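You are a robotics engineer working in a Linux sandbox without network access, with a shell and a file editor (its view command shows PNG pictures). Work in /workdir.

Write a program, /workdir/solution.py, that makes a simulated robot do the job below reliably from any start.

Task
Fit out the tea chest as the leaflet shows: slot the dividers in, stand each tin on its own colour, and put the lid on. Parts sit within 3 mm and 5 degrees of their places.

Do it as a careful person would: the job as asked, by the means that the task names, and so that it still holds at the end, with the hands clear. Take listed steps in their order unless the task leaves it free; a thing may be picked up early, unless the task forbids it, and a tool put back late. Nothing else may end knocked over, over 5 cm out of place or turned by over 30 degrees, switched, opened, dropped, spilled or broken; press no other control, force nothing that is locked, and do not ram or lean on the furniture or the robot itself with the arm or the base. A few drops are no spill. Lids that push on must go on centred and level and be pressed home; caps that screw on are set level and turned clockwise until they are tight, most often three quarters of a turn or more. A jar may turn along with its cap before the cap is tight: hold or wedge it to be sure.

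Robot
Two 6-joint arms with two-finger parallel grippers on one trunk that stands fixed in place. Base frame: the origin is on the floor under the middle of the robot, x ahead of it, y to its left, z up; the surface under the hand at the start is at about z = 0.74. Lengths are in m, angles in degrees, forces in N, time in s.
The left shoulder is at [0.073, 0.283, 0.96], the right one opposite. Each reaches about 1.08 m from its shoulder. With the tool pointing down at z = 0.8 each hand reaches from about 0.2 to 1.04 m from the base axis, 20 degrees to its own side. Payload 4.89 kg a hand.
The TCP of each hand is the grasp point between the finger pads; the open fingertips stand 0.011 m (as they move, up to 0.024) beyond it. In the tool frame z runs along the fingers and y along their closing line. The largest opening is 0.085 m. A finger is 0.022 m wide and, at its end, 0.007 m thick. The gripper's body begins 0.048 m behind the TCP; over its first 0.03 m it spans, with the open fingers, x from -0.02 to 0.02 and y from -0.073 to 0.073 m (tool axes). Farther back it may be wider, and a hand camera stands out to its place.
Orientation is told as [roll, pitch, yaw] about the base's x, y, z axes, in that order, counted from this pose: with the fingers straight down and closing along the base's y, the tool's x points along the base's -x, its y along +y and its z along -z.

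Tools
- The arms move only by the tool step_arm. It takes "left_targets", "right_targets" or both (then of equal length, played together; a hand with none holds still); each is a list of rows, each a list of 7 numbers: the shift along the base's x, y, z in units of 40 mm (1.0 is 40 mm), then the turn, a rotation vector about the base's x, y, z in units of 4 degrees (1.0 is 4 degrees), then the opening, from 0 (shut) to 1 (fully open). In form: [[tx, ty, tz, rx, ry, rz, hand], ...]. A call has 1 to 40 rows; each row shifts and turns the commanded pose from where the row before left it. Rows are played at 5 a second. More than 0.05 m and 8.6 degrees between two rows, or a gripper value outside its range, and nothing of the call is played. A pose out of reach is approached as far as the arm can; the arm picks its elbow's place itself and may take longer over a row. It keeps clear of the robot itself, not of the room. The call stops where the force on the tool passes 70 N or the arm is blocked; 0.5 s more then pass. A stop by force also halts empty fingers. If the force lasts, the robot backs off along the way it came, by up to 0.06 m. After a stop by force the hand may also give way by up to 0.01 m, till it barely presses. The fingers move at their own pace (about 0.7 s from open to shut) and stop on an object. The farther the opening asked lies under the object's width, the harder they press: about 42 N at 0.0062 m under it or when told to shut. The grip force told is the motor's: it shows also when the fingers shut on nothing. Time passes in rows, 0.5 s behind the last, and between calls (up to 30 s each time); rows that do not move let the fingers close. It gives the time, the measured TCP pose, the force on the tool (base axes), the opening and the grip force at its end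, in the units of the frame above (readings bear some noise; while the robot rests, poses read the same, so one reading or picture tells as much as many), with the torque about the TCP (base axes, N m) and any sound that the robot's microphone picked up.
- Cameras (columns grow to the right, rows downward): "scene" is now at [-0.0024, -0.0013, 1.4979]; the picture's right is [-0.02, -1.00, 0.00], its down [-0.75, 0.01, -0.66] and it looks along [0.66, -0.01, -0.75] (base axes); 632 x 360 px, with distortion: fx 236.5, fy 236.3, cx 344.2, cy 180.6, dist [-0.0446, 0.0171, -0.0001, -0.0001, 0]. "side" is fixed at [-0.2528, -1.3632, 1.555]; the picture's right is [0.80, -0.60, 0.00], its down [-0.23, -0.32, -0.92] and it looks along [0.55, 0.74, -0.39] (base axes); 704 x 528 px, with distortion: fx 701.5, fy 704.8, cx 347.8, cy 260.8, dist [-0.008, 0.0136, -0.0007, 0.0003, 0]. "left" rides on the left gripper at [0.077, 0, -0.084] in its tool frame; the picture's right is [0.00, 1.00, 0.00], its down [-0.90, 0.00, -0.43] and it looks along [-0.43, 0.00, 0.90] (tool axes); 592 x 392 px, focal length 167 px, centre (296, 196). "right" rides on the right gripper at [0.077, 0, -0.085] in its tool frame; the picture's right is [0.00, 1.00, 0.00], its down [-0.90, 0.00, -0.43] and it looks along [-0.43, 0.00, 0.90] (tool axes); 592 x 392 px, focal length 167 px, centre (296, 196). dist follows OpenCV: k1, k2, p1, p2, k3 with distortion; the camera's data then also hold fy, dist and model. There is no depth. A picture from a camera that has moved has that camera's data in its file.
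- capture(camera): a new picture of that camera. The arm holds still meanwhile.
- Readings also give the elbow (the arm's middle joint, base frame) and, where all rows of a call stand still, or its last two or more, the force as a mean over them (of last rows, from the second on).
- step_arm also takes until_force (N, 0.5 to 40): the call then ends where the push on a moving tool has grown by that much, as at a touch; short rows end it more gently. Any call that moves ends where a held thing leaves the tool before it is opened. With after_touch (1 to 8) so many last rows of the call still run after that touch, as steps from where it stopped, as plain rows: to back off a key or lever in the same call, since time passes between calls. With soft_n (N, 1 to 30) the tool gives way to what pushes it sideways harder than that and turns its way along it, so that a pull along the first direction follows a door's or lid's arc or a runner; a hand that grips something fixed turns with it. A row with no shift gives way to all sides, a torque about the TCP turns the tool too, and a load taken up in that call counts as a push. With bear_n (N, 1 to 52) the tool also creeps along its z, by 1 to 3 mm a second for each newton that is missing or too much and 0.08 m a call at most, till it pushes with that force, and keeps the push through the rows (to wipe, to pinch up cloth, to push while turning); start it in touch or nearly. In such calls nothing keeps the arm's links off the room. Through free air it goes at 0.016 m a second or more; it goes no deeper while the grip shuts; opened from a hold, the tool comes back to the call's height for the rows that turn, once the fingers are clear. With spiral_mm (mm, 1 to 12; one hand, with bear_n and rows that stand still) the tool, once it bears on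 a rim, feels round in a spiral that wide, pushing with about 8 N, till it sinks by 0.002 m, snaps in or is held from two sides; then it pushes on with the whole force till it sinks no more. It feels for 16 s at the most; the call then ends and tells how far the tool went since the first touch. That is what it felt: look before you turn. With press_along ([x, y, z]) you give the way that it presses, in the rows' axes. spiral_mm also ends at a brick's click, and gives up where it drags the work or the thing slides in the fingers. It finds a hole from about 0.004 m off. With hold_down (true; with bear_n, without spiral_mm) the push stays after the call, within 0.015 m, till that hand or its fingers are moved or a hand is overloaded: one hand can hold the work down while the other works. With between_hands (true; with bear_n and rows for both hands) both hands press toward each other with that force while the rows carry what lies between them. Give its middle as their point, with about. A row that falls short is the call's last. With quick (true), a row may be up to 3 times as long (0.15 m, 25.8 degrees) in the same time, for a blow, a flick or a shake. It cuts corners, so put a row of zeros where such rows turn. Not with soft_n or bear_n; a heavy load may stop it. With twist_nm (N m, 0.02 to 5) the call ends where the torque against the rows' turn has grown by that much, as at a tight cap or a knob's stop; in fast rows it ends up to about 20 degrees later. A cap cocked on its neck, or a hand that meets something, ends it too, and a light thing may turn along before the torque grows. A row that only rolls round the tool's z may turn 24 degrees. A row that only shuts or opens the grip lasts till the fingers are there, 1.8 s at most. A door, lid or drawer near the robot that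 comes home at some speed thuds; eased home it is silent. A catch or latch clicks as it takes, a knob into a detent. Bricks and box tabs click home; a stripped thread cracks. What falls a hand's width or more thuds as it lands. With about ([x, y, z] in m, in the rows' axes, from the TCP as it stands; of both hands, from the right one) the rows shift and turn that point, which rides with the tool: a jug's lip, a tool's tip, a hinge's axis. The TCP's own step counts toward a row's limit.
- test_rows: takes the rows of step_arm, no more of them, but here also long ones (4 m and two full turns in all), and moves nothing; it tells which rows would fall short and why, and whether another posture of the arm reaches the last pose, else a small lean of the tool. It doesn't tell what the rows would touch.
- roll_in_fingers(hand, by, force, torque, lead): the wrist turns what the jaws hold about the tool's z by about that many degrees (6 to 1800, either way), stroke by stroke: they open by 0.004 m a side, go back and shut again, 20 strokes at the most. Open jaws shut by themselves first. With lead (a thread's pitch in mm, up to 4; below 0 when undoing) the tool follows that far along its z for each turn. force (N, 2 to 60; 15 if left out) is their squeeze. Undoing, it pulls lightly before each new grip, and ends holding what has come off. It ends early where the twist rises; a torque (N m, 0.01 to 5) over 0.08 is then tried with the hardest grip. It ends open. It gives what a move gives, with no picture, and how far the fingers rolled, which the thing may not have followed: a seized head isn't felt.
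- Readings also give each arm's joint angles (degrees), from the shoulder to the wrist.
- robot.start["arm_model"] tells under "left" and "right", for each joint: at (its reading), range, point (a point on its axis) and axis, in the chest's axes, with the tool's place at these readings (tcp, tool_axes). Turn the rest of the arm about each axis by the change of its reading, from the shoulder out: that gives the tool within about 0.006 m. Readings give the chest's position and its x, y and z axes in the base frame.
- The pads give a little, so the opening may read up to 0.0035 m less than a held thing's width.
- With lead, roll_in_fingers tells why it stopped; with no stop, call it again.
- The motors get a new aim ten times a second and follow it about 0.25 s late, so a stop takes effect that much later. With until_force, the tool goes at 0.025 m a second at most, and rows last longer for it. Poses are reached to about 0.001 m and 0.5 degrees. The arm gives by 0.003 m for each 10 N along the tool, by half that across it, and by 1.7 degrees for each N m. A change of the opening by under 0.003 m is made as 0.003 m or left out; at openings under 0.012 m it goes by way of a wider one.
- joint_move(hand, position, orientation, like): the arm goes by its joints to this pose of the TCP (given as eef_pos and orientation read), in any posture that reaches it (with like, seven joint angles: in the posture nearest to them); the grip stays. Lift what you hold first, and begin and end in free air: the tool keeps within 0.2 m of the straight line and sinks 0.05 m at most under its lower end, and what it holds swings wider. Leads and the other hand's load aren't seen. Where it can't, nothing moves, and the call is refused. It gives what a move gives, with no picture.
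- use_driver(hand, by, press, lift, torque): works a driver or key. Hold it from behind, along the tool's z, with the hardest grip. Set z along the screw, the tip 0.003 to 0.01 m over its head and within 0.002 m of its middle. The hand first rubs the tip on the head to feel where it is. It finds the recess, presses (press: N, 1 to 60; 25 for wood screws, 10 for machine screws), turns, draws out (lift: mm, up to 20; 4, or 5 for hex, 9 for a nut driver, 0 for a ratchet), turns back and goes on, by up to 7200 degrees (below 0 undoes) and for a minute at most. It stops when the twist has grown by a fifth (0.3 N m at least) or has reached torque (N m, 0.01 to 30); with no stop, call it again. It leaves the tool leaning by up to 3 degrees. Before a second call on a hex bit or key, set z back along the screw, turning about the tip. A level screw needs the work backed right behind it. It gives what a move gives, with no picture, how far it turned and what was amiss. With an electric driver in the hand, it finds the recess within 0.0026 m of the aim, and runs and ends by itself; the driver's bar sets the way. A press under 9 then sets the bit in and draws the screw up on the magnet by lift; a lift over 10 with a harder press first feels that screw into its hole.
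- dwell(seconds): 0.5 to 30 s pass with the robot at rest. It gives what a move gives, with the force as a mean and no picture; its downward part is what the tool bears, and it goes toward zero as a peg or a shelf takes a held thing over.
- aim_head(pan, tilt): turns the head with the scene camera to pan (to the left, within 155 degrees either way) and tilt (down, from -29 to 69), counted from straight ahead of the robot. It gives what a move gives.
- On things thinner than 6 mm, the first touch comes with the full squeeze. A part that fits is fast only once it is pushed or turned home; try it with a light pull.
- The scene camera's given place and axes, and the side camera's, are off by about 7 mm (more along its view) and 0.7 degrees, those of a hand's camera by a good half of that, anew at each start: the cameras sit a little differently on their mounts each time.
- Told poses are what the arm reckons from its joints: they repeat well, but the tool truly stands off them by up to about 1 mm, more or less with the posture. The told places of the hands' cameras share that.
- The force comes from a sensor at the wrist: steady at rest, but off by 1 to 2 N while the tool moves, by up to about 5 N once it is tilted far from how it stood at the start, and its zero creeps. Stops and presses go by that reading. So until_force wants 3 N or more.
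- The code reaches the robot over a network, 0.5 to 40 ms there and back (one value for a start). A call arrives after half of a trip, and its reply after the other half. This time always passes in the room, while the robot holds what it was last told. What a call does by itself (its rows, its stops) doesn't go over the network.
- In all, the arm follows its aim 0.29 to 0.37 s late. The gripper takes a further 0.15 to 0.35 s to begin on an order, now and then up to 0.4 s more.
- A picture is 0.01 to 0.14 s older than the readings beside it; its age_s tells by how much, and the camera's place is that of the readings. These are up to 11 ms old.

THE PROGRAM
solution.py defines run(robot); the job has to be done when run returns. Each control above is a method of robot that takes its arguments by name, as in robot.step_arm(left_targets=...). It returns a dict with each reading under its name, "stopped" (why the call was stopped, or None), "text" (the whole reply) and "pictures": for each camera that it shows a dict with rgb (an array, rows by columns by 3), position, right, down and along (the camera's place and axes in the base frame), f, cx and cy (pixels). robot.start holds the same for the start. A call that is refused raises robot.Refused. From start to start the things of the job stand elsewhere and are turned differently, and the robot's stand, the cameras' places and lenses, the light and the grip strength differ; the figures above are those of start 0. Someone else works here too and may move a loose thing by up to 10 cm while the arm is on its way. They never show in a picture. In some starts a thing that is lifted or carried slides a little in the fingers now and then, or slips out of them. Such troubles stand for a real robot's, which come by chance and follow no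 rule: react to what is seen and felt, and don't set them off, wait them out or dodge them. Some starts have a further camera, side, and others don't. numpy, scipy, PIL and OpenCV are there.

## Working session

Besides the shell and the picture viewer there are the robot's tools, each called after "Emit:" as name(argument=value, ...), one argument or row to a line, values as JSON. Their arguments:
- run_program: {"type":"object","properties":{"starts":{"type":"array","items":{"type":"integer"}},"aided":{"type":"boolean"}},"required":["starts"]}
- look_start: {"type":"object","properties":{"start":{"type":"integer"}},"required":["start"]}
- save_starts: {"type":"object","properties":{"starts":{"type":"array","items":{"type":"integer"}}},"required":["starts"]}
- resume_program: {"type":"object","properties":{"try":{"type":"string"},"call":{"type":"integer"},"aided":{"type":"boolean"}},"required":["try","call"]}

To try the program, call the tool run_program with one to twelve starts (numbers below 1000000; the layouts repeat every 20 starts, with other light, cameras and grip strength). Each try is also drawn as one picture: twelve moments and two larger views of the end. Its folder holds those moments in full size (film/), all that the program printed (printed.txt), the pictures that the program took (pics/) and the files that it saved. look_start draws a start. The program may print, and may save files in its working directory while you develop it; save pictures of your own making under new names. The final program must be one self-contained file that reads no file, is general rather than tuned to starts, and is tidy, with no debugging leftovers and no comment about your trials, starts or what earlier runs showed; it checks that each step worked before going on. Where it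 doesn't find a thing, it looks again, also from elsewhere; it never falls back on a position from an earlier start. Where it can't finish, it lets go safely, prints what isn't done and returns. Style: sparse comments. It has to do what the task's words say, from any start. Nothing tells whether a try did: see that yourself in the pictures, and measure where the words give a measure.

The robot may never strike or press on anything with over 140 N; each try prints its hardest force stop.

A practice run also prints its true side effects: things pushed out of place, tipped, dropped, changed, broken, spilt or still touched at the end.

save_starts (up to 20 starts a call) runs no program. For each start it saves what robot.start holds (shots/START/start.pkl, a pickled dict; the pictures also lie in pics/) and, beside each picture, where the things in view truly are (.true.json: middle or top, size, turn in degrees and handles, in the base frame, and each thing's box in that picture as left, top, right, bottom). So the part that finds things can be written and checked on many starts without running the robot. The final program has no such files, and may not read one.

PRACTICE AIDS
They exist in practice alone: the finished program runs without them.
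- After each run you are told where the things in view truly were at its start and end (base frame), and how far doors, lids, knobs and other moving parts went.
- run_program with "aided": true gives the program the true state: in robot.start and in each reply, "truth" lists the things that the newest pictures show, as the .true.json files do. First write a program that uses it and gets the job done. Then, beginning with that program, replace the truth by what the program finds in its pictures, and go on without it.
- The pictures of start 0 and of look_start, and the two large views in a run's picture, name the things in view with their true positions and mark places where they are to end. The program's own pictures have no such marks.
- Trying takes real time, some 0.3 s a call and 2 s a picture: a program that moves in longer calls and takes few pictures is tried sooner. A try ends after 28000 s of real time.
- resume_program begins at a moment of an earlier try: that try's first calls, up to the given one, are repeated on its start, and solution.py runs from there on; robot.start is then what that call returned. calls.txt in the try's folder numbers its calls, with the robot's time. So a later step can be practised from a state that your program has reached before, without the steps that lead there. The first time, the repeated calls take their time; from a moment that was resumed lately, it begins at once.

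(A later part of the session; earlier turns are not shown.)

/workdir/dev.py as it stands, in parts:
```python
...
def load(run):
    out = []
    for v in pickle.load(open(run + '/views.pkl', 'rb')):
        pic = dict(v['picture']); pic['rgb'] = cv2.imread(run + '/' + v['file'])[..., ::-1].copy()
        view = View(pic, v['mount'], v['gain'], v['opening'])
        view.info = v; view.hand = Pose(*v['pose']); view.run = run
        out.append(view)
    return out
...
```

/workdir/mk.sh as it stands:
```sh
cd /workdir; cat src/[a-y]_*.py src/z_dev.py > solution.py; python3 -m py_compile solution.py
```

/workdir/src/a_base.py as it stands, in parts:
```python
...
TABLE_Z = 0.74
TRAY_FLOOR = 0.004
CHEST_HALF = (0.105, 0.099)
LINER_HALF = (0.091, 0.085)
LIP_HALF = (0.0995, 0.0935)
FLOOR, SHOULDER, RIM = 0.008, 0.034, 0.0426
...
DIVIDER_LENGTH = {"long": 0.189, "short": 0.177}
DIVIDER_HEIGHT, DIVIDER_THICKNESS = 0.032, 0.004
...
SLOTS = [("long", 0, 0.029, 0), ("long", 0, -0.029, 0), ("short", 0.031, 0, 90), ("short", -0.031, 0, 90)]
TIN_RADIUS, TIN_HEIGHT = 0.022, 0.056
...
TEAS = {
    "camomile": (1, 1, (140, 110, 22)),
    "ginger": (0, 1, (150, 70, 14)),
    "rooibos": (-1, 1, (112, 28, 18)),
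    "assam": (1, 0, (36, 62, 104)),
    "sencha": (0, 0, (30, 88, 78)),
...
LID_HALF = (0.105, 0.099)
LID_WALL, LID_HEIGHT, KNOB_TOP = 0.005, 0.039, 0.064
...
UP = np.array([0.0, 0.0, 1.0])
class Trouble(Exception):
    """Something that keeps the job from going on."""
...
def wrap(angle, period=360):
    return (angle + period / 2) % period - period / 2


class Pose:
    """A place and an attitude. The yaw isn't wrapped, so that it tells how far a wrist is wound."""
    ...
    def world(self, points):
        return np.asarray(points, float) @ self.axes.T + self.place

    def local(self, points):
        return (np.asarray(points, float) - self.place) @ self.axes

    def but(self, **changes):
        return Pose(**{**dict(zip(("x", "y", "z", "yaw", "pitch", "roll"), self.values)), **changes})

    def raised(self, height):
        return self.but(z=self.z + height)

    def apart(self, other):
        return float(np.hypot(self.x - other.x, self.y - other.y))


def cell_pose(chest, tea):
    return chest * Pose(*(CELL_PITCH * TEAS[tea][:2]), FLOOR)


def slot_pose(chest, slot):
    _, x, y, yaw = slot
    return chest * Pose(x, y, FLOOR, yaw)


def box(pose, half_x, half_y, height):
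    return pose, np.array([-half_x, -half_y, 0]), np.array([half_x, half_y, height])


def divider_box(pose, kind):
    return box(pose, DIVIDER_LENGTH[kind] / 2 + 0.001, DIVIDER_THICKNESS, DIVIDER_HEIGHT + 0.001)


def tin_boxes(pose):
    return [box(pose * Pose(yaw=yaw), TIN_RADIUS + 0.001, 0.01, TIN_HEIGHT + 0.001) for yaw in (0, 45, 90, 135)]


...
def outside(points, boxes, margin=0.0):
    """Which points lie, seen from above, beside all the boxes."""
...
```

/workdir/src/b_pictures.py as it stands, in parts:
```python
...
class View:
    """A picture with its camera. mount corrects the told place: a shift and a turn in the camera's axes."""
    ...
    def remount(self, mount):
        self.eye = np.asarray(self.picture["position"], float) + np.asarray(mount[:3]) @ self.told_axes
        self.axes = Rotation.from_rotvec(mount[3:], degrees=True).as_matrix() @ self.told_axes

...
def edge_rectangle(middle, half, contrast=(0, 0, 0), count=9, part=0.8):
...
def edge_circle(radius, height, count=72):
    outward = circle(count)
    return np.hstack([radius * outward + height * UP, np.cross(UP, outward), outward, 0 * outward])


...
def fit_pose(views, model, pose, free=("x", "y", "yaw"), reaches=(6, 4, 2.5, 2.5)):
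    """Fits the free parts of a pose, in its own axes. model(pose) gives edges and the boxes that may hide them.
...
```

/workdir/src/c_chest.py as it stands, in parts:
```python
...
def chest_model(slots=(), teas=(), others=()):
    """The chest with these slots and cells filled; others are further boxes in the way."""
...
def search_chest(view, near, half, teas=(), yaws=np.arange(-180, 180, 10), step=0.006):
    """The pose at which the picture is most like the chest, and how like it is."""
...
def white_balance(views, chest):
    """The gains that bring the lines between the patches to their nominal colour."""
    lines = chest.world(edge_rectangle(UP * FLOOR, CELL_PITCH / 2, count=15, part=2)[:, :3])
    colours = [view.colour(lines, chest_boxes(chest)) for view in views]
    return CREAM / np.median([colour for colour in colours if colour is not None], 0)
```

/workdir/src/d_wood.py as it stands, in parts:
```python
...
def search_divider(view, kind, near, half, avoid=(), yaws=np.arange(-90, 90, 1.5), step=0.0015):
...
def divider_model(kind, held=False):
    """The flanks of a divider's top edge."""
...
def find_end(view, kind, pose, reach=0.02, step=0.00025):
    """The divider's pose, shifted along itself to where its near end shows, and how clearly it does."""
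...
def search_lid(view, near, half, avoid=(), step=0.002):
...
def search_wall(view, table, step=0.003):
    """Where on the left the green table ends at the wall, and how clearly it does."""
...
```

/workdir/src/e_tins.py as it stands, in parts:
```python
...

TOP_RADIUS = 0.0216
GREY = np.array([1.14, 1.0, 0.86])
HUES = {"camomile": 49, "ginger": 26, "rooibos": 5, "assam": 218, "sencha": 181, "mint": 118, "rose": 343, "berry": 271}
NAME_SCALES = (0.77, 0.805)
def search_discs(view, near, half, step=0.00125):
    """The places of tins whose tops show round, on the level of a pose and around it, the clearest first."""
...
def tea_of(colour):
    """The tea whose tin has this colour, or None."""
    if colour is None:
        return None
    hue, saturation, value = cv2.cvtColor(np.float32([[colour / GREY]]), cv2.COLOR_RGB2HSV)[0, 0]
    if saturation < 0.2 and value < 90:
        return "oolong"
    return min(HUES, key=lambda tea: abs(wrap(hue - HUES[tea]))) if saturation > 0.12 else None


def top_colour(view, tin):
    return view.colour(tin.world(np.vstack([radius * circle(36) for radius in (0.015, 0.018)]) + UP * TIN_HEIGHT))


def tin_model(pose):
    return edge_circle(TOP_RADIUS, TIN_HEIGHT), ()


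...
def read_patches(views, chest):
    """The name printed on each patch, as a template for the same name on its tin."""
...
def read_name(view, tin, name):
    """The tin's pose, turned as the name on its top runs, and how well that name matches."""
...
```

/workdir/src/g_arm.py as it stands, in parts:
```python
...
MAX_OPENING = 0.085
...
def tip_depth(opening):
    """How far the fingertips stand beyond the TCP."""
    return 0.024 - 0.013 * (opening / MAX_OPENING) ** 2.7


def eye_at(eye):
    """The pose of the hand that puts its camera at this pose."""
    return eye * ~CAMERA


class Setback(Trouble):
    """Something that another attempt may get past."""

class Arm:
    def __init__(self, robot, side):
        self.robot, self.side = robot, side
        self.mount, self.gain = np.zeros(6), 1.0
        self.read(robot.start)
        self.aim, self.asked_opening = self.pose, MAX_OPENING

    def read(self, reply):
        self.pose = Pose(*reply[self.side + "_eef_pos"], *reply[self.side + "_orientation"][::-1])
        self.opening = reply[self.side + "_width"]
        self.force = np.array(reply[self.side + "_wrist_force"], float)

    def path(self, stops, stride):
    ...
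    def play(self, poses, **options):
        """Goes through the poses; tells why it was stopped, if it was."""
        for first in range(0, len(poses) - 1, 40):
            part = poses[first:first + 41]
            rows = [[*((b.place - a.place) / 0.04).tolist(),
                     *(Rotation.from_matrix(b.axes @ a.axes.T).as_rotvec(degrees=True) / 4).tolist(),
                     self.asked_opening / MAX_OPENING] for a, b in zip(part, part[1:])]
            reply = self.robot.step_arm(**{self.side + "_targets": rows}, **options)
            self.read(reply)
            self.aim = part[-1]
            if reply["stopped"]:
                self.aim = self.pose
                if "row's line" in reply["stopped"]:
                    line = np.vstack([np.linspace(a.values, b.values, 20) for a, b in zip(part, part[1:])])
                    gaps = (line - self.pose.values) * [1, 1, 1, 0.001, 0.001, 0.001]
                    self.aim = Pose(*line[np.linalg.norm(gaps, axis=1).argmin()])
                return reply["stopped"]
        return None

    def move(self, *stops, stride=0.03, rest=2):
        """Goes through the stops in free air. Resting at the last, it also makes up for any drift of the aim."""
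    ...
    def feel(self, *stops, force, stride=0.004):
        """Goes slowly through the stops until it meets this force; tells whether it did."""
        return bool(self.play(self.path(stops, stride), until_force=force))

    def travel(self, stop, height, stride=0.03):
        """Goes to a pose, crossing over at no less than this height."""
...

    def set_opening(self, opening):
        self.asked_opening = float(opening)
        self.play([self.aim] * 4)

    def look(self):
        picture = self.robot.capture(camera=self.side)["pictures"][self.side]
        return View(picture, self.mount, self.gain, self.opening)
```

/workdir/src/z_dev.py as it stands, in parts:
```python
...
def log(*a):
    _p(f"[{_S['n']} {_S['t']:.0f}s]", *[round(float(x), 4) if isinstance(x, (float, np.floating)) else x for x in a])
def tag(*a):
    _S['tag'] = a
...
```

View /workdir/start0/pics/000_side.png

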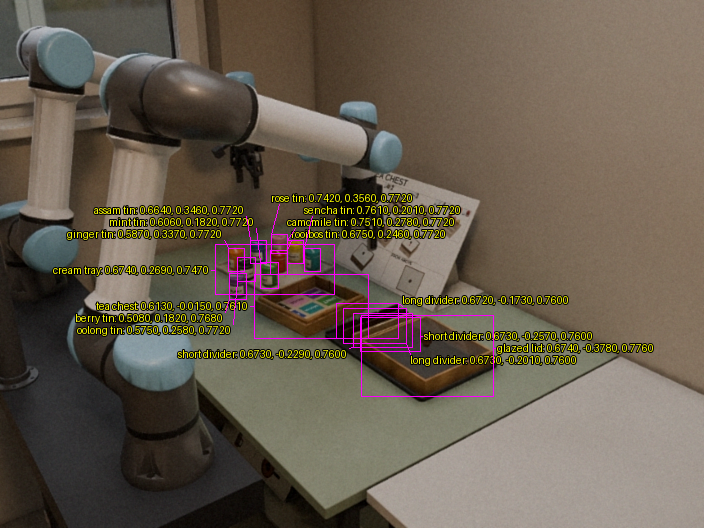

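```bash
cd /workdir && cp -r src old/src_012 && python3 - <<'EOF'
import re
p='src/e_tins.py'; s=open(p).read()
s=s.replace('TOP_RADIUS = 0.0216','TOP_RADIUS, TOP_EDGE = 0.0217, 0.055')
s=s.replace('''HUES = {"camomile": 49, "ginger": 26, "rooibos": 5, "assam": 218, "sencha": 181, "mint": 118, "rose": 343, "berry": 271}''',
'''HUES = {"camomile": 49, "ginger": 26, "rooibos": 7, "assam": 218, "sencha": 181, "mint": 115, "rose": 346, "berry": 268}''')
s=s.replace('''    hue, saturation, value = cv2.cvtColor(np.float32([[colour / GREY]]), cv2.COLOR_RGB2HSV)[0, 0]
    if saturation < 0.2 and value < 90:
        return "oolong"
    return min(HUES, key=lambda tea: abs(wrap(hue - HUES[tea]))) if saturation > 0.12 else None
''','''    hue, saturation, value = cv2.cvtColor(np.float32([[colour / GREY]]), cv2.COLOR_RGB2HSV)[0, 0]
    if saturation * value < 17:
        return "oolong" if value < 110 else None
    return min(HUES, key=lambda tea: abs(wrap(hue - HUES[tea])))
''')
s=s.replace('return edge_circle(TOP_RADIUS, TIN_HEIGHT), ()','return edge_circle(TOP_RADIUS, TOP_EDGE), ()')
open(p,'w').write(s)

p='src/g_arm.py'; s=open(p).read()
s=s.replace('''        self.mount, self.gain = np.zeros(6), 1.0
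        self.read(robot.start)
        self.aim, self.asked_opening = self.pose, MAX_OPENING
''','''        self.mount, self.gain, self.table = np.zeros(6), 1.0, TABLE_Z
        self.read(robot.start)
        self.aim, self.asked_opening = self.pose, MAX_OPENING
        self.load = self.taken_at = None
''')
s=s.replace('''        self.force = np.array(reply[self.side + "_wrist_force"], float)
''','')
s=s.replace('''            self.aim = part[-1]
            if reply["stopped"]:
                self.aim = self.pose
                if "row's line" in reply["stopped"]:
                    line = np.vstack([np.linspace(a.values, b.values, 20) for a, b in zip(part, part[1:])])
                    gaps = (line - self.pose.values) * [1, 1, 1, 0.001, 0.001, 0.001]
                    self.aim = Pose(*line[np.linalg.norm(gaps, axis=1).argmin()])
                return reply["stopped"]
        return None
''','''            stopped = reply["stopped"] or ""
            self.aim = self.pose if stopped else part[-1]
            if "row's line" in stopped:
                line = np.vstack([np.linspace(a.values, b.values, 20) for a, b in zip(part, part[1:])])
                gaps = (line - self.pose.values) * [1, 1, 1, 0.001, 0.001, 0.001]
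                self.aim = Pose(*line[np.linalg.norm(gaps, axis=1).argmin()])
            if self.load and ("left the tool" in stopped or self.opening < self.load / 2):
                self.load = None
                raise Slip(f"a part slipped out of the {self.side} hand")
            if stopped:
                return stopped
        return None
''')
s=s.replace('''class Arm:''','''class Slip(Setback):
    """What the hand held has left it."""


class Arm:''')
s=s.replace('''    def set_opening(self, opening):
        self.asked_opening = float(opening)
        self.play([self.aim] * 4)
''','''    def set_opening(self, opening):
        self.asked_opening, self.load = float(opening), None
        self.play([self.aim] * 4)

    def grip(self, width, tolerance):
        """Shuts the fingers; tells whether they hold something of this width, and opens them again if not."""
        before = self.asked_opening
        self.set_opening(0)
        if abs(self.opening - width) > tolerance:
            self.set_opening(before)
            return False
        self.load, self.taken_at = self.opening, self.aim
        return True
''')
open(p,'w').write(s)
EOF
cat > src/h_job.py <<'EOF'
# ---------------------------------------------------------------- the job

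CARRY = 0.085
FINGER_HALF_WIDTH, FINGER_THICKNESS, TIP_THICKNESS = 0.011, 0.013, 0.007
WRIST = (0, 0, 0.242)
# The forearm passes left of the wrist, and a window sill stands out from the wall.
WRIST_TO_WALL = 0.238
MAX_YAW = 125
TIN_OPENING, CELL_OPENING = 0.056, 0.052


def finger_room(hand, opening, tins):
    """The least gap between the fingers and the tins, seen from above."""
    if not tins:
        return 1.0
    level = np.abs(Pose(hand.x, hand.y, yaw=hand.yaw).local([tin.place for tin in tins]))
    along = np.maximum(level[:, 0] - FINGER_HALF_WIDTH - 0.0003 * abs(hand.pitch), 0)
    across = np.maximum(level[:, 1] - opening / 2 - FINGER_THICKNESS, 0)
    return np.hypot(along, across).min() - TIN_RADIUS


def agree(one, other, distance, angle):
    return one.apart(other) < distance and abs(wrap(one.yaw - other.yaw)) < angle


class Job:
    def __init__(self, robot):
        self.robot = robot
        self.left, self.right = Arm(robot, "left"), Arm(robot, "right")
        self.arm, self.wall = self.left, None
        self.chest = self.lid = None
        self.names, self.tins = {}, {}
        self.slots, self.teas = [], []

    # ------------------------------------------------------------ getting about

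    @property
    def table(self):
        return self.arm.table

    def park(self, arm):
        arm.asked_opening = MAX_OPENING
        y = 0.3 if arm is self.left else -0.33
        arm.travel(Pose(0.47, y, self.table + 0.27), self.table + 0.16)

    def work_with(self, arm):
        if arm is not self.arm:
            self.park(self.arm)
        self.arm, self.chest = arm, self.chest.but(z=arm.table)

    def look_from(self, eye):
        hand = eye_at(eye)
        if self.arm is self.left and self.wall:
            hand = hand.but(y=hand.y - max(hand.world(WRIST)[1] + WRIST_TO_WALL - self.wall, 0))
        self.arm.travel(hand, min(hand.z, self.table + 0.12))
        return self.arm.look()

    def withdraw(self):
        """Sets what the hand holds back where it was taken, and rises clear of everything."""
        arm = self.arm
        if arm.load:
            arm.travel(arm.taken_at.raised(0.05), arm.taken_at.z + CARRY, stride=0.02)
            arm.feel(arm.taken_at.raised(-0.01), force=6)
            arm.set_opening(arm.load + 0.01)
        arm.move(arm.aim.but(z=max(arm.aim.z, self.table + 0.14)), stride=0.02, rest=0)

    # ------------------------------------------------------------ the chest

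    def chest_box(self):
        return box(self.chest, *CHEST_HALF, RIM)

    def see_chest(self, view, others=(), slack=0.0):
        """Whether the view shows the chest; notes its pose, unless that has changed by less than the slack."""
        pose, support = fit_pose([view], chest_model(self.slots, self.teas, others), self.chest)
        log("chest", pose, support)
        if support > 0.6 and not agree(pose, self.chest, slack, slack * 500):
            self.chest = pose
        return support > 0.6

    def find_chest(self):
        tag("find chest")
        for dx, dy, height in ((-0.07, 0, 0.26), (-0.12, 0, 0.36), (0, 0.1, 0.32), (0, -0.1, 0.32)):
            view = self.look_from(Pose(self.chest.x + dx, self.chest.y + dy, self.table + height))
            pose, score = search_chest(view, self.chest, 0.16, self.teas)
            log("NOTE search chest", pose, score)
            if score > 0.6:
                self.chest = pose
                if self.see_chest(view):
                    return
        raise Setback("the chest isn't to be seen")

    def hover(self, place, load, slack=0.0):
        """Brings the hand to place(), a pose that follows the chest, and makes sure of the chest from there."""
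        for _ in range(3):
            self.arm.travel(place(), place().z, stride=0.025)
            view = self.arm.look()
            if self.see_chest(view, load(self.arm.pose), slack):
                return view
            self.find_chest()
        raise Setback("the chest isn't to be seen from the hand")

    def look_down_on_chest(self):
        for _ in range(3):
            view = self.look_from(self.chest.but(yaw=wrap(self.chest.yaw, 90)) * Pose(-0.01, 0, 0.24))
            if self.see_chest(view):
                return view
            self.find_chest()
        raise Setback("the chest isn't to be seen from above")

    def calibrate(self):
        """Finds how the hand's camera sits, from five views of the empty chest."""
        tag("calib")
        views, chests = [], []
        for back, height, yaw, pitch in ((0.06, 0.22, 0, 0), (0.06, 0.18, 70, 0), (0, 0.22, 0, 15),
                                         (0.06, 0.18, -70, 0), (0.11, 0.15, 0, -22)):
            view = self.look_from(self.chest.but(yaw=yaw) * Pose(-back, 0, height, pitch=pitch))
            view.remount(np.zeros(6))
            self.chest, score = search_chest(view, self.chest, 0.14)
            views.append(view)
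            chests.append(fit_pose([view], chest_model(), self.chest, ("x", "y", "z", "yaw"))[0])
        mount, chest, support = calibrate(views, chests)
        log("mount", mount, chest, support)
        if support < 0.8:
            raise Setback("the views of the chest don't agree")
        self.arm.mount, self.arm.gain, self.arm.table = mount, white_balance(views, chest), chest.z
        self.chest = chest
        self.names = self.names or read_patches(views, chest)

    # ------------------------------------------------------------ dividers

    def right_views(self):
        for x, dy, height in ((0.53, -0.25, 0.28), (0.63, -0.25, 0.3), (0.45, -0.1, 0.3), (0.55, -0.4, 0.3)):
            self.arm.asked_opening = MAX_OPENING
            eye = Pose(x, self.chest.y + dy, self.table + height)
            yield self.look_from(eye), Pose(x + 0.08, eye.y, self.table + TRAY_FLOOR)

    def see_lid(self, view, near):
        pose, score = search_lid(view, near, 0.2, [self.chest_box()])
        pose, support = fit_pose([view], lid_model, pose)
        log("lid", pose, score, support)
        if score > 0.35 and support > 0.5:
            self.lid = pose
        return score > 0.35 and support > 0.5

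    def find_divider(self, kind):
        tag("find divider", kind)
        for view, near in self.right_views():
            self.see_lid(view, near)
            avoid = [self.chest_box()] + ([box(self.lid, *LID_HALF, LID_HEIGHT)] if self.lid else [])
            pose, score = search_divider(view, kind, near, 0.2, avoid)
            log("search divider", pose, score)
            if score > 0.6:
                return fit_pose([view], divider_model(kind), pose, ("y", "yaw"), (3, 2))[0]
        raise Setback(f"no {kind} divider is to be seen")

    def measure_divider(self, kind, divider):
        """Looks at a standing divider from close above."""
        self.arm.asked_opening = 0.014
        for _ in range(3):
            self.arm.travel(divider.raised(0.075), self.table + 0.11)
            view = self.arm.look()
            divider, support = fit_pose([view], divider_model(kind), divider, ("y", "yaw"))
            divider, clearness = find_end(view, kind, divider)
            log("divider", divider, support, clearness)
            if support < 0.45 or clearness < 0.06:
                break
            if divider.apart(self.arm.pose) < 0.012:
                return divider
        raise Setback(f"the {kind} divider isn't where it was seen")

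    def lid_side(self, divider):
        """1 or -1 if the lid is close to the divider's left or right, else 0."""
        if self.lid is None:
            return 0
        outline = divider.local(self.lid.world(edge_rectangle(0 * UP, LID_HALF, count=100, part=1)[:, :3]))
        gap = min(outline[np.abs(outline[:, 0]) < 0.015, 1], key=abs, default=1.0)
        log("gap", gap)
        return np.sign(gap) if abs(gap) < 0.025 else 0

    def nudge_lid(self, divider, side):
        """Slides the lid aside with a fingertip, to make room for the finger next to the divider."""
        arm = self.arm
        arm.asked_opening = 0.004
        start = divider.but(z=self.lid.z + LID_HEIGHT - 0.004 + tip_depth(0.004))
        arm.move(start.raised(0.008))
        if not arm.feel(start, force=6):
            arm.feel(start * Pose(y=side * (0.0205 - 0.002 - TIP_THICKNESS)), force=8, stride=0.002)
        arm.move(start.raised(0.002), stride=0.004, rest=0)

    def take_divider(self, kind):
        """Returns the divider's pose in the hand."""
        arm, divider = self.arm, self.find_divider(kind)
        tag("divider pre", kind)
        divider = self.measure_divider(kind, divider)
        side = self.lid_side(divider)
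        if side:
            self.nudge_lid(divider, side)
            divider = self.measure_divider(kind, divider)
            arm.set_opening(0.01)
        grasp = divider.raised(DIVIDER_HEIGHT + 0.004)
        aside = grasp * Pose(y=-side * 0.001)
        arm.move(aside.raised(0.034))
        if arm.feel(aside.raised(0.012), grasp, force=8):
            raise Setback(f"the fingers met something beside the {kind} divider")
        if not arm.grip(DIVIDER_THICKNESS, 0.0025):
            raise Setback(f"the fingers missed the {kind} divider")
        held = ~arm.pose * divider
        arm.move(grasp.raised(0.02), stride=0.007, rest=0)
        return Pose(held.x, 0, held.z)

    def divider_at(self, slot, held, inward=0.0, height=0.0, pitch=0.0):
        """The hand's pose that has the divider's near lower corner so far from its home."""
        home, half = slot_pose(self.chest, slot), DIVIDER_LENGTH[slot[0]] / 2
        return home.but(yaw=wrap(home.yaw, 180)) * Pose(inward - half, 0, height, pitch=pitch) * Pose(half) * ~held

    def level_divider(self, slot, held):
        """Rests the divider on the chest's wall, which levels it in the fingers and tells how low it hangs."""
        arm, (kind, x, y, yaw) = self.arm, slot
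        wall = (kind, *(np.sign([x, y]) * np.add(LINER_HALF, LIP_HALF) / 2), yaw)
        tag("divider level", kind)
        self.hover(lambda: self.divider_at(wall, held, height=CARRY - FLOOR), lambda hand: [divider_box(hand * held, kind)])
        rest = self.divider_at(wall, held, height=RIM - FLOOR)
        if not arm.feel(rest.raised(-0.012), force=10, stride=0.003):
            raise Setback(f"the {kind} divider didn't come to rest on the chest's wall")
        log("hangs", rest.z - arm.pose.z)
        return held.raised(rest.z - arm.pose.z)

    def insert_divider(self, slot, held):
        """The near end goes in first; the far end is then drawn back over the rim till it drops into its slot."""
        arm, kind, depth = self.arm, slot[0], RIM - FLOOR
        for _ in range(3):
            held = self.level_divider(slot, held)
            tag("divider hover", kind)
            arm.move(arm.aim.raised(0.012), stride=0.008, rest=0)
            view = self.hover(lambda: self.divider_at(slot, held, -0.018, depth + 0.012),
                              lambda hand: [divider_box(hand * held, kind)], 0.0015)
            seen, clearness = find_end(view, kind, arm.pose * held, 0.014)
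            log("in hand", ~arm.pose * seen, held, clearness)
            if clearness > 0.06:
                held = ~arm.pose * seen
            arm.move(self.divider_at(slot, held, 0.0015, depth + 0.005, -3), stride=0.012)
            way = ((0.0015, depth - 0.005, -3), (0.0015, depth - 0.005, -1), (-0.0005, depth - 0.0052, -0.7),
                   (-0.002, depth - 0.0055, -0.5), (0, depth - 0.008), (0, depth - 0.018), (0, -0.005))
            arm.feel(*(self.divider_at(slot, held, *stop) for stop in way), force=12, stride=0.0015)
            short = arm.pose.z - self.divider_at(slot, held).z
            log("short of home", short)
            if short < 0.0025:
                arm.set_opening(0.014)
                arm.move(arm.aim.but(z=self.table + 0.11), rest=0)
                return
            log("NOTE divider not home")
            arm.move(arm.aim.but(z=self.table + CARRY - held.z), stride=0.005)
        raise Setback(f"the {kind} divider doesn't go into its slots")

    def slot_is_filled(self, slot):
        tag("divider check", slot[0])
        for turn in (45, -45):
            view = self.look_from(self.chest.but(yaw=wrap(self.chest.yaw, 90) + turn) * Pose(-0.09, 0, 0.19))
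            home = slot_pose(self.chest, slot)
            pose, support = fit_pose([view], divider_model(slot[0], True), home, ("y", "yaw"), (3, 2))
            log("slot", slot, ~home * pose, support)
            if support > 0.5 and agree(pose, home, 0.0025, 2):
                return True
        return False

    def fit_divider(self, slot):
        self.insert_divider(slot, self.take_divider(slot[0]))
        if not self.slot_is_filled(slot):
            raise Setback(f"the {slot[0]} divider doesn't show in its slots")
        self.slots.append(slot)

    # ------------------------------------------------------------ tins

    def note_tins(self, view, near, half):
        """Notes the tins that a view shows outside the chest."""
        found = {}
        for tin in search_discs(view, near.but(z=self.table + 0.003), half):
            if outside(tin.place, [self.chest_box()]):
                found.setdefault(tea_of(top_colour(view, tin)), tin)
        self.tins.update({tea: tin for tea, tin in found.items() if tea and tea not in self.teas})
        return found

    def survey_tins(self, tea):
        tag("tin survey")
        self.arm.asked_opening = MAX_OPENING
        for x, y, height in ((0.58, 0.26, 0.36), (0.68, 0.26, 0.3), (0.46, 0.2, 0.3), (0.55, 0, 0.36)):
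            eye = Pose(x, self.chest.y + y, self.table + height)
            if tea in self.note_tins(self.look_from(eye), eye.but(x=x + 0.05), 0.3):
                return
        raise Setback(f"the {tea} tin isn't to be seen")

    def see_tin(self, view, tea, near, half):
        """The pose of this tea's tin, if the view shows it standing near there."""
        for tin in search_discs(view, near, half) + [near]:
            if tea_of(top_colour(view, tin)) == tea:
                tin, support = fit_pose([view], tin_model, tin, ("x", "y"), (3, 2, 2))
                tin, match = read_name(view, tin, self.names[tea])
                log("tin", tea, tin, support, match)
                if support > 0.5 and match > 0.75:
                    return tin
        return None

    def find_tin(self, tea):
        """The tin's pose and a view from straight above it."""
        if tea not in self.tins:
            self.survey_tins(tea)
        tin = self.tins[tea]
        tag("tin first", tea)
        self.arm.asked_opening = TIN_OPENING
        for _ in range(3):
            view, near = self.look_from(tin.but(yaw=-90).raised(0.205)), tin
            self.note_tins(view, near, 0.13)
            self.tins.pop(tea, None)
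            tin = self.see_tin(view, tea, near, 0.11)
            if tin is None:
                break
            if tin.apart(near) < 0.015:
                return tin, view
        raise Setback(f"the {tea} tin isn't where it was seen")

    def plan_grip(self, tea, tin):
        """The hand's pose at the tin and its turn on the way to the cell, with room for the fingers and the forearm."""
        cell = cell_pose(self.chest, tea)
        placed = [cell_pose(self.chest, other) for other in self.teas]
        others = placed + [pose for pose in self.tins.values() if pose.apart(tin) > 0.04]
        best, best_cost = None, np.inf
        for pitch in (0, 6, -6, 12, -12, 18, -18, 25, -25):
            for yaw in range(-MAX_YAW, MAX_YAW + 1, 5):
                grasp = Pose(tin.x, tin.y, tin.z + TIN_HEIGHT + 0.005 + 0.00015 * abs(pitch), yaw, pitch)
                cost = abs(pitch) * 3 + abs(yaw) / 4 + 5e4 * max(0.005 - finger_room(grasp, TIN_OPENING, others), 0)
                if grasp.world(WRIST)[1] > self.wall - WRIST_TO_WALL:
                    continue
                for left_over in (0, 20, -20, 45, -45, 90, -90):
                    if cost + 10 * abs(left_over) >= best_cost:
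                        break
                    release = cell.but(yaw=wrap(yaw + cell.yaw - tin.yaw + left_over), pitch=pitch)
                    total = cost + 10 * abs(left_over) + abs(release.yaw) / 4
                    total += 2e5 * max(0.003 - finger_room(release, CELL_OPENING, placed), 0)
                    if abs(release.yaw) <= MAX_YAW and total < best_cost:
                        best, best_cost = (grasp, release.yaw - yaw), total
        if best is None:
            raise Trouble(f"the {tea} tin stands too near the wall")
        log("grip", *best, best_cost)
        return best

    def grip_tin(self, tea, grasp):
        self.arm.move(grasp.raised(0.026), rest=1)
        if self.arm.feel(grasp, force=6):
            raise Setback(f"the fingers met something beside the {tea} tin")
        if not self.arm.grip(2 * TIN_RADIUS - 0.001, 0.004):
            raise Setback(f"the fingers missed the {tea} tin")

    def release_tin(self, tea, release):
        """Lowers the held tin to the floor of its cell and lets go; returns the hand's pose there."""
        arm = self.arm
        arm.feel(release.raised(0.002), force=5, stride=0.005)
        if arm.pose.z - release.z > 0.02:
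            raise Setback(f"the {tea} tin doesn't go into its cell")
        arm.move(release.but(z=arm.pose.z + 0.001))
        arm.feel(arm.aim.raised(-0.012), force=4, stride=0.002)
        log("short of home", arm.pose.z - release.z)
        released = arm.pose.but(z=release.z)
        arm.set_opening(CELL_OPENING)
        arm.move(arm.aim.raised(0.03), stride=0.015, rest=0)
        return released

    def move_tin(self, tea):
        """Takes the tin from where it stands to its cell; returns the pose in which the hand let go."""
        arm, (tin, above) = self.arm, self.find_tin(tea)
        grasp, spin = self.plan_grip(tea, tin)
        tag("tin pre", tea)
        arm.travel(grasp.raised(0.032), self.table + 0.105)
        view = arm.look()
        again = self.see_tin(view, tea, tin, 0.11)
        if again is None or not agree(again, tin, 0.006, 5):
            if again:
                self.tins[tea] = again
            raise Setback(f"the {tea} tin has been moved")
        grip = ~tin * grasp
        tin, support = fit_pose([above, view], tin_model, tin, ("x", "y", "z"), (3, 2, 2))
        log("tin joint", tin, support)
        self.grip_tin(tea, tin * grip)
        held = (~arm.pose * tin).but(y=0)
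        turn = tin.yaw + spin - self.chest.yaw

        def release():
            return cell_pose(self.chest, tea) * Pose(yaw=turn) * ~held

        tag("tin hover", tea)
        self.hover(lambda: release().raised(CARRY - FLOOR), lambda hand: tin_boxes(hand * held), 0.002)
        arm.move(release().raised(0.066))
        return self.release_tin(tea, release())

    def stand_tin(self, tea):
        """Stands the tin in its cell, then takes it again just as it was let go till it is in the middle."""
        self.teas = [other for other in self.teas if other != tea]
        hand = self.move_tin(tea)
        self.teas.append(tea)
        for limit in (0.0016, 0.0016, 0.002, 0.0024):
            tag("tin check", tea)
            view, cell = self.look_down_on_chest(), cell_pose(self.chest, tea)
            tin = self.see_tin(view, tea, cell, 0.012)
            log("check", tea, tin and (~cell * tin).but(yaw=wrap(tin.yaw - cell.yaw)))
            if tin and agree(tin, cell, limit, limit * 1600):
                return
            if tin is None or not agree(tin, cell, 0.005, 10):
                break
            self.arm.travel(hand.raised(0.03), self.table + 0.105)
            self.grip_tin(tea, hand)
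            held = ~self.arm.pose * tin.but(yaw=cell.yaw + wrap(tin.yaw - cell.yaw))
            self.arm.move(hand.raised(0.004), stride=0.004, rest=0)
            hand = self.release_tin(tea, cell * ~held)
        self.tins[tea] = tin or cell
        raise Setback(f"the {tea} tin isn't in the middle of its cell")

    def misplaced_tins(self):
        tag("tin audit")
        view, misplaced = self.look_down_on_chest(), []
        for tea in TEAS:
            cell = cell_pose(self.chest, tea)
            tin = self.see_tin(view, tea, cell, 0.012)
            log("audit", tea, tin and (~cell * tin).but(yaw=wrap(tin.yaw - cell.yaw)))
            if tin is None or not agree(tin, cell, 0.0026, 4.5):
                self.tins[tea] = tin or cell
                misplaced.append(tea)
        return misplaced

    # ------------------------------------------------------------ the lid

    def take_lid(self):
        """Returns the lid's pose in the hand."""
        arm = self.arm
        tag("find lid")
        if not any(self.see_lid(view, near) for view, near in self.right_views()):
            raise Setback("the lid isn't to be seen")
        grip = Pose(z=KNOB_TOP + 0.003, yaw=-wrap(self.chest.yaw - self.lid.yaw, 180) / 2 - self.lid.yaw)
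        arm.asked_opening = 0.05
        tag("lid pre")
        arm.travel((self.lid * grip).raised(0.035), self.table + 0.12)
        lid, support = fit_pose([arm.look()], lid_model, self.lid, ("x", "y", "z", "yaw"))
        log("lid", lid, support)
        if support < 0.6:
            raise Setback("the lid has been moved")
        arm.move((lid * grip).raised(0.026), rest=1)
        if arm.feel(lid * grip, force=6):
            raise Setback("the fingers met something beside the knob")
        if not arm.grip(0.021, 0.006):
            raise Setback("the fingers missed the knob")
        held = ~arm.pose * lid
        arm.move(arm.aim.raised(0.02), stride=0.007, rest=0)
        return held

    def put_lid_on(self):
        arm, held = self.arm, self.take_lid()
        yaw = (arm.pose * held).yaw

        def seat():
            return self.chest.but(yaw=yaw + wrap(self.chest.yaw - yaw, 180)).raised(SHOULDER)

        tag("lid beside")
        view = self.hover(lambda: seat().but(y=self.chest.y - 0.24, z=self.table + CARRY) * ~held,
                          lambda hand: [box(hand * held, *LID_HALF, LID_HEIGHT)], 0.003)
        seen, support = fit_pose([view], lid_model, arm.pose * held, ("x", "y", "z", "yaw", "pitch", "roll"))
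        log("in hand", ~(arm.pose * held) * seen, support)
        held = ~arm.pose * fit_pose([view], lid_model, arm.pose * held)[0]
        tag("lid hover")
        arm.move(seat().but(z=self.table + CARRY) * ~held, stride=0.02)
        arm.look()
        arm.move(seat().raised(0.018) * ~held, stride=0.01)
        arm.look()
        arm.feel(seat().raised(-0.01) * ~held, force=20, stride=0.002)
        log("short of home", (arm.pose * held).z - seat().z)
        arm.set_opening(0.05)
        arm.move(arm.aim.raised(0.04), stride=0.015, rest=0)
        tag("lid check")
        view = self.look_from(Pose(seat().x - 0.06, seat().y, self.table + 0.25))
        seen, support = fit_pose([view], lid_model, seat(), ("x", "y", "z", "yaw", "pitch", "roll"))
        log("check lid", ~seat() * seen, support)

    # ------------------------------------------------------------ all of it

    def attempt(self, step, *arguments):
        for _ in range(5):
            try:
                return step(*arguments)
            except Setback as setback:
                log("SETBACK", setback)
                last = setback
                self.withdraw()
                if isinstance(setback, Slip):
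                    tag("slip")
                    self.arm.asked_opening = MAX_OPENING
                    self.arm.move(self.arm.aim.but(z=self.table + 0.2))
                    self.arm.look()
        raise Trouble(last)

    def run(self):
        self.chest, score = search_chest(View(self.robot.start["pictures"]["scene"]), Pose(0.62, 0, self.table), 0.3)
        self.left.move(self.left.aim.but(y=min(self.left.aim.y, 0.3)), rest=0)
        self.park(self.right)
        self.attempt(self.calibrate)
        self.wall, clearness = search_wall(self.look_from(Pose(0.55, 0.3, self.table + 0.33)), self.table)
        log("wall", self.wall, clearness)
        self.work_with(self.right)
        self.attempt(self.calibrate)
        for slot in SLOTS:
            self.attempt(self.fit_divider, slot)
        self.work_with(self.left)
        self.attempt(self.look_down_on_chest)
        misplaced = list(TEAS)
        for _ in range(3):
            for tea in misplaced:
                self.attempt(self.stand_tin, tea)
            misplaced = self.attempt(self.misplaced_tins)
        self.work_with(self.right)
        self.attempt(self.look_down_on_chest)
        self.attempt(self.put_lid_on)
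        self.park(self.right)


def run(robot):
    Job(robot).run()
EOF
python3 - <<'EOF'
p='/workdir/src/h_job.py'; s=open(p).read()
s=s.replace('''            misplaced = self.attempt(self.misplaced_tins)
''','''            misplaced = self.attempt(self.misplaced_tins)
            if not misplaced:
                break
''')
open(p,'w').write(s)
EOF
sh mk.sh
```

```text
(no output)
```

Emit:
run_program(
  starts=[8,4],
  aided=true,
)

```text
start 8: the program ran to its end; ended at 111 s after 56 calls; force stops 0; side effects: none; picture: runs/013_start8/film.png
truly, at the start (base frame, m): tea chest middle [0.645, 0.034, 0.761], turned -96.0 degrees; long divider middle [0.574, -0.125, 0.76], turned 0.0 degrees; short divider middle [0.574, -0.181, 0.76], turned 0.0 degrees; long divider middle [0.574, -0.153, 0.76], turned 0.0 degrees; short divider middle [0.574, -0.209, 0.76], turned 0.0 degrees; rooibos tin middle [0.679, 0.226, 0.772], turned -72.0 degrees; ginger tin middle [0.575, 0.386, 0.772], turned -104.0 degrees; camomile tin middle [0.743, 0.339, 0.772], turned -53.0 degrees; mint tin middle [0.604, 0.233, 0.772], turned -70.0 degrees; sencha tin middle [0.757, 0.262, 0.772], turned -104.0 degrees; assam tin middle [0.651, 0.401, 0.772], turned -53.0 degrees; berry tin middle [0.568, 0.31, 0.772], turned 30.0 degrees; rose tin middle [0.728, 0.416, 0.772], turned -70.0 degrees; oolong tin middle [0.666, 0.324, 0.772], turned -104.0 degrees; glazed lid middle [0.575, -0.33, 0.776], turned -90.0 degrees; black tray middle [0.575, -0.27, 0.747], turned -90.0 degrees
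truly, at the end (base frame, m): tea chest middle [0.645, 0.033, 0.761], turned -96.0 degrees; long divider middle [0.574, -0.125, 0.76], turned 0.0 degrees; short divider middle [0.574, -0.181, 0.76], turned 0.0 degrees; long divider middle [0.674, 0.03, 0.764], turned 84.0 degrees; short divider middle [0.574, -0.209, 0.76], turned 0.0 degrees; rooibos tin middle [0.679, 0.226, 0.772], turned -72.0 degrees; ginger tin middle [0.575, 0.386, 0.772], turned -104.0 degrees; camomile tin middle [0.743, 0.339, 0.772], turned -53.0 degrees; mint tin middle [0.604, 0.233, 0.772], turned -70.0 degrees; sencha tin middle [0.757, 0.262, 0.772], turned -104.0 degrees; assam tin middle [0.651, 0.401, 0.772], turned -53.0 degrees; berry tin middle [0.568, 0.31, 0.772], turned 30.0 degrees; rose tin middle [0.728, 0.416, 0.772], turned -70.0 degrees; oolong tin middle [0.666, 0.324, 0.772], turned -104.0 degrees; glazed lid middle [0.575, -0.33, 0.776], turned -90.0 degrees; black tray middle [0.575, -0.27, 0.747], turned -90.0 degrees
<run_path>.Setback: the right arm was stopped: stopped in row 1 (right hand): the held thing left the tool; the commanded pose is now the measured one
END calls 56 cpu 15

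start 4: the program ran to its end; ended at 836 s after 465 calls; force stops 0; side effects: none; picture: runs/013_start4/film.png
truly, at the start (base frame, m): tea chest middle [0.541, -0.001, 0.761], turned 87.0 degrees; long divider middle [0.538, -0.176, 0.76], turned 8.0 degrees; short divider middle [0.546, -0.231, 0.76], turned 8.0 degrees; long divider middle [0.542, -0.204, 0.76], turned 8.0 degrees; short divider middle [0.549, -0.259, 0.76], turned 8.0 degrees; rooibos tin middle [0.662, 0.176, 0.772], turned -116.0 degrees; ginger tin middle [0.597, 0.347, 0.772], turned -118.0 degrees; camomile tin middle [0.766, 0.267, 0.772], turned -94.0 degrees; mint tin middle [0.59, 0.192, 0.772], turned -84.0 degrees; sencha tin middle [0.746, 0.184, 0.772], turned -118.0 degrees; assam tin middle [0.675, 0.344, 0.772], turned -67.0 degrees; berry tin middle [0.508, 0.253, 0.768], turned 1.0 degrees; rose tin middle [0.753, 0.34, 0.772], turned -84.0 degrees; oolong tin middle [0.671, 0.266, 0.772], turned -118.0 degrees; glazed lid middle [0.566, -0.379, 0.776], turned -82.0 degrees; cream tray middle [0.671, 0.266, 0.747], turned -93.0 degrees
truly, at the end (base frame, m): tea chest middle [0.541, -0.001, 0.761], turned 87.0 degrees; long divider middle [0.57, -0.002, 0.764], turned 87.0 degrees; short divider middle [0.543, 0.03, 0.764], turned -3.0 degrees; long divider middle [0.512, 0.001, 0.764], turned 87.0 degrees; short divider middle [0.54, -0.032, 0.764], turned -3.0 degrees; rooibos tin middle [0.481, -0.059, 0.776], turned 87.0 degrees; ginger tin middle [0.484, 0.002, 0.776], turned 88.0 degrees; camomile tin middle [0.486, 0.064, 0.776], turned 87.0 degrees; mint tin middle [0.539, -0.064, 0.776], turned 86.0 degrees; sencha tin middle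 [0.542, -0.001, 0.776], turned 88.0 degrees; assam tin middle [0.544, 0.062, 0.776], turned 86.0 degrees; berry tin middle [0.598, -0.065, 0.776], turned 87.0 degrees; rose tin middle [0.599, -0.003, 0.776], turned 87.0 degrees; oolong tin middle [0.603, 0.06, 0.776], turned 87.0 degrees; glazed lid middle [0.542, -0.001, 0.806], turned -93.0 degrees; black tray middle [0.558, -0.32, 0.747], turned -82.0 degrees
END calls 465 cpu 41
```

```bash
cd /workdir && tail -42 runs/013_start8/log.txt | cut -c1-260 | grep -v '^  File\|^    [a-z^~]' ; python3 dig.py runs/013_start4; grep "hangs\|in hand\|slot" runs/013_start4/log.txt | cut -c1-200
```

```text
        HELD ('long divider', <-0.4 0.1 -46.8 | 0.0 0.0 -0.2>, 'tilt', 0)
Traceback (most recent call last):
<run_path>.Slip: a part slipped out of the right hand

During handling of the above exception, another exception occurred:

Traceback (most recent call last):
<run_path>.Setback: the right arm was stopped: stopped in row 1 (right hand): the held thing left the tool; the commanded pose is now the measured one

== runs/013_start4
   [351 643s] SETBACK the oolong tin isn't where it was seen
   [414 752s] SETBACK the berry tin has been moved
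   checks cam:2.5/-0 cam:0.3/-0 gin:2.5/-0 gin:0.4/1 roo:2.1/-0 roo:0.7/-0 ass:1.7/1 ass:1.1/-0 sen:1.8/-0 sen:0.5/-0 min:1.9/-0 min:1.3/-0 ool:0.9/-0 ros:1.7/-1 ros:0.8/-0 ber:1.5/1 lid:0.3/0
[38 79s] hangs -0.0005
[42 83s] in hand <-0.2 -0.0 -36.5 | 0.0 0.0 -0.0> <0.2 0.0 -36.5 | 0.0 0.0 0.0> 0.3411
[50 101s] slot ('long', 0, 0.029, 0) <0.0 0.1 0.0 | -0.1 0.0 0.0> 1.0
[62 126s] hangs -0.0005
[66 130s] in hand <-0.2 -0.0 -35.9 | 0.0 0.0 0.0> <-0.4 0.0 -35.9 | 0.0 0.0 0.0> 0.1882
[74 148s] slot ('long', 0, -0.029, 0) <-0.0 0.3 0.0 | -0.3 0.0 0.0> 0.871
[86 173s] hangs -0.0005
[90 177s] in hand <-0.2 -0.0 -36.3 | 0.0 0.0 -0.0> <-0.6 0.0 -36.3 | 0.0 0.0 0.0> 0.2302
[97 194s] slot ('short', 0.031, 0, 90) <-0.0 -0.1 0.0 | 0.0 0.0 0.0> 1.0
[116 226s] hangs -0.0005
[119 229s] in hand <0.9 0.0 -36.2 | 0.0 0.0 -0.0> <0.3 0.0 -36.2 | 0.0 0.0 0.0> 0.2777
[126 246s] slot ('short', -0.031, 0, 90) <0.0 -0.3 0.0 | 0.0 0.0 0.0> 1.0
[454 818s] in hand <0.1 -0.1 -0.2 | 0.0 0.1 -0.1> 0.7576
```

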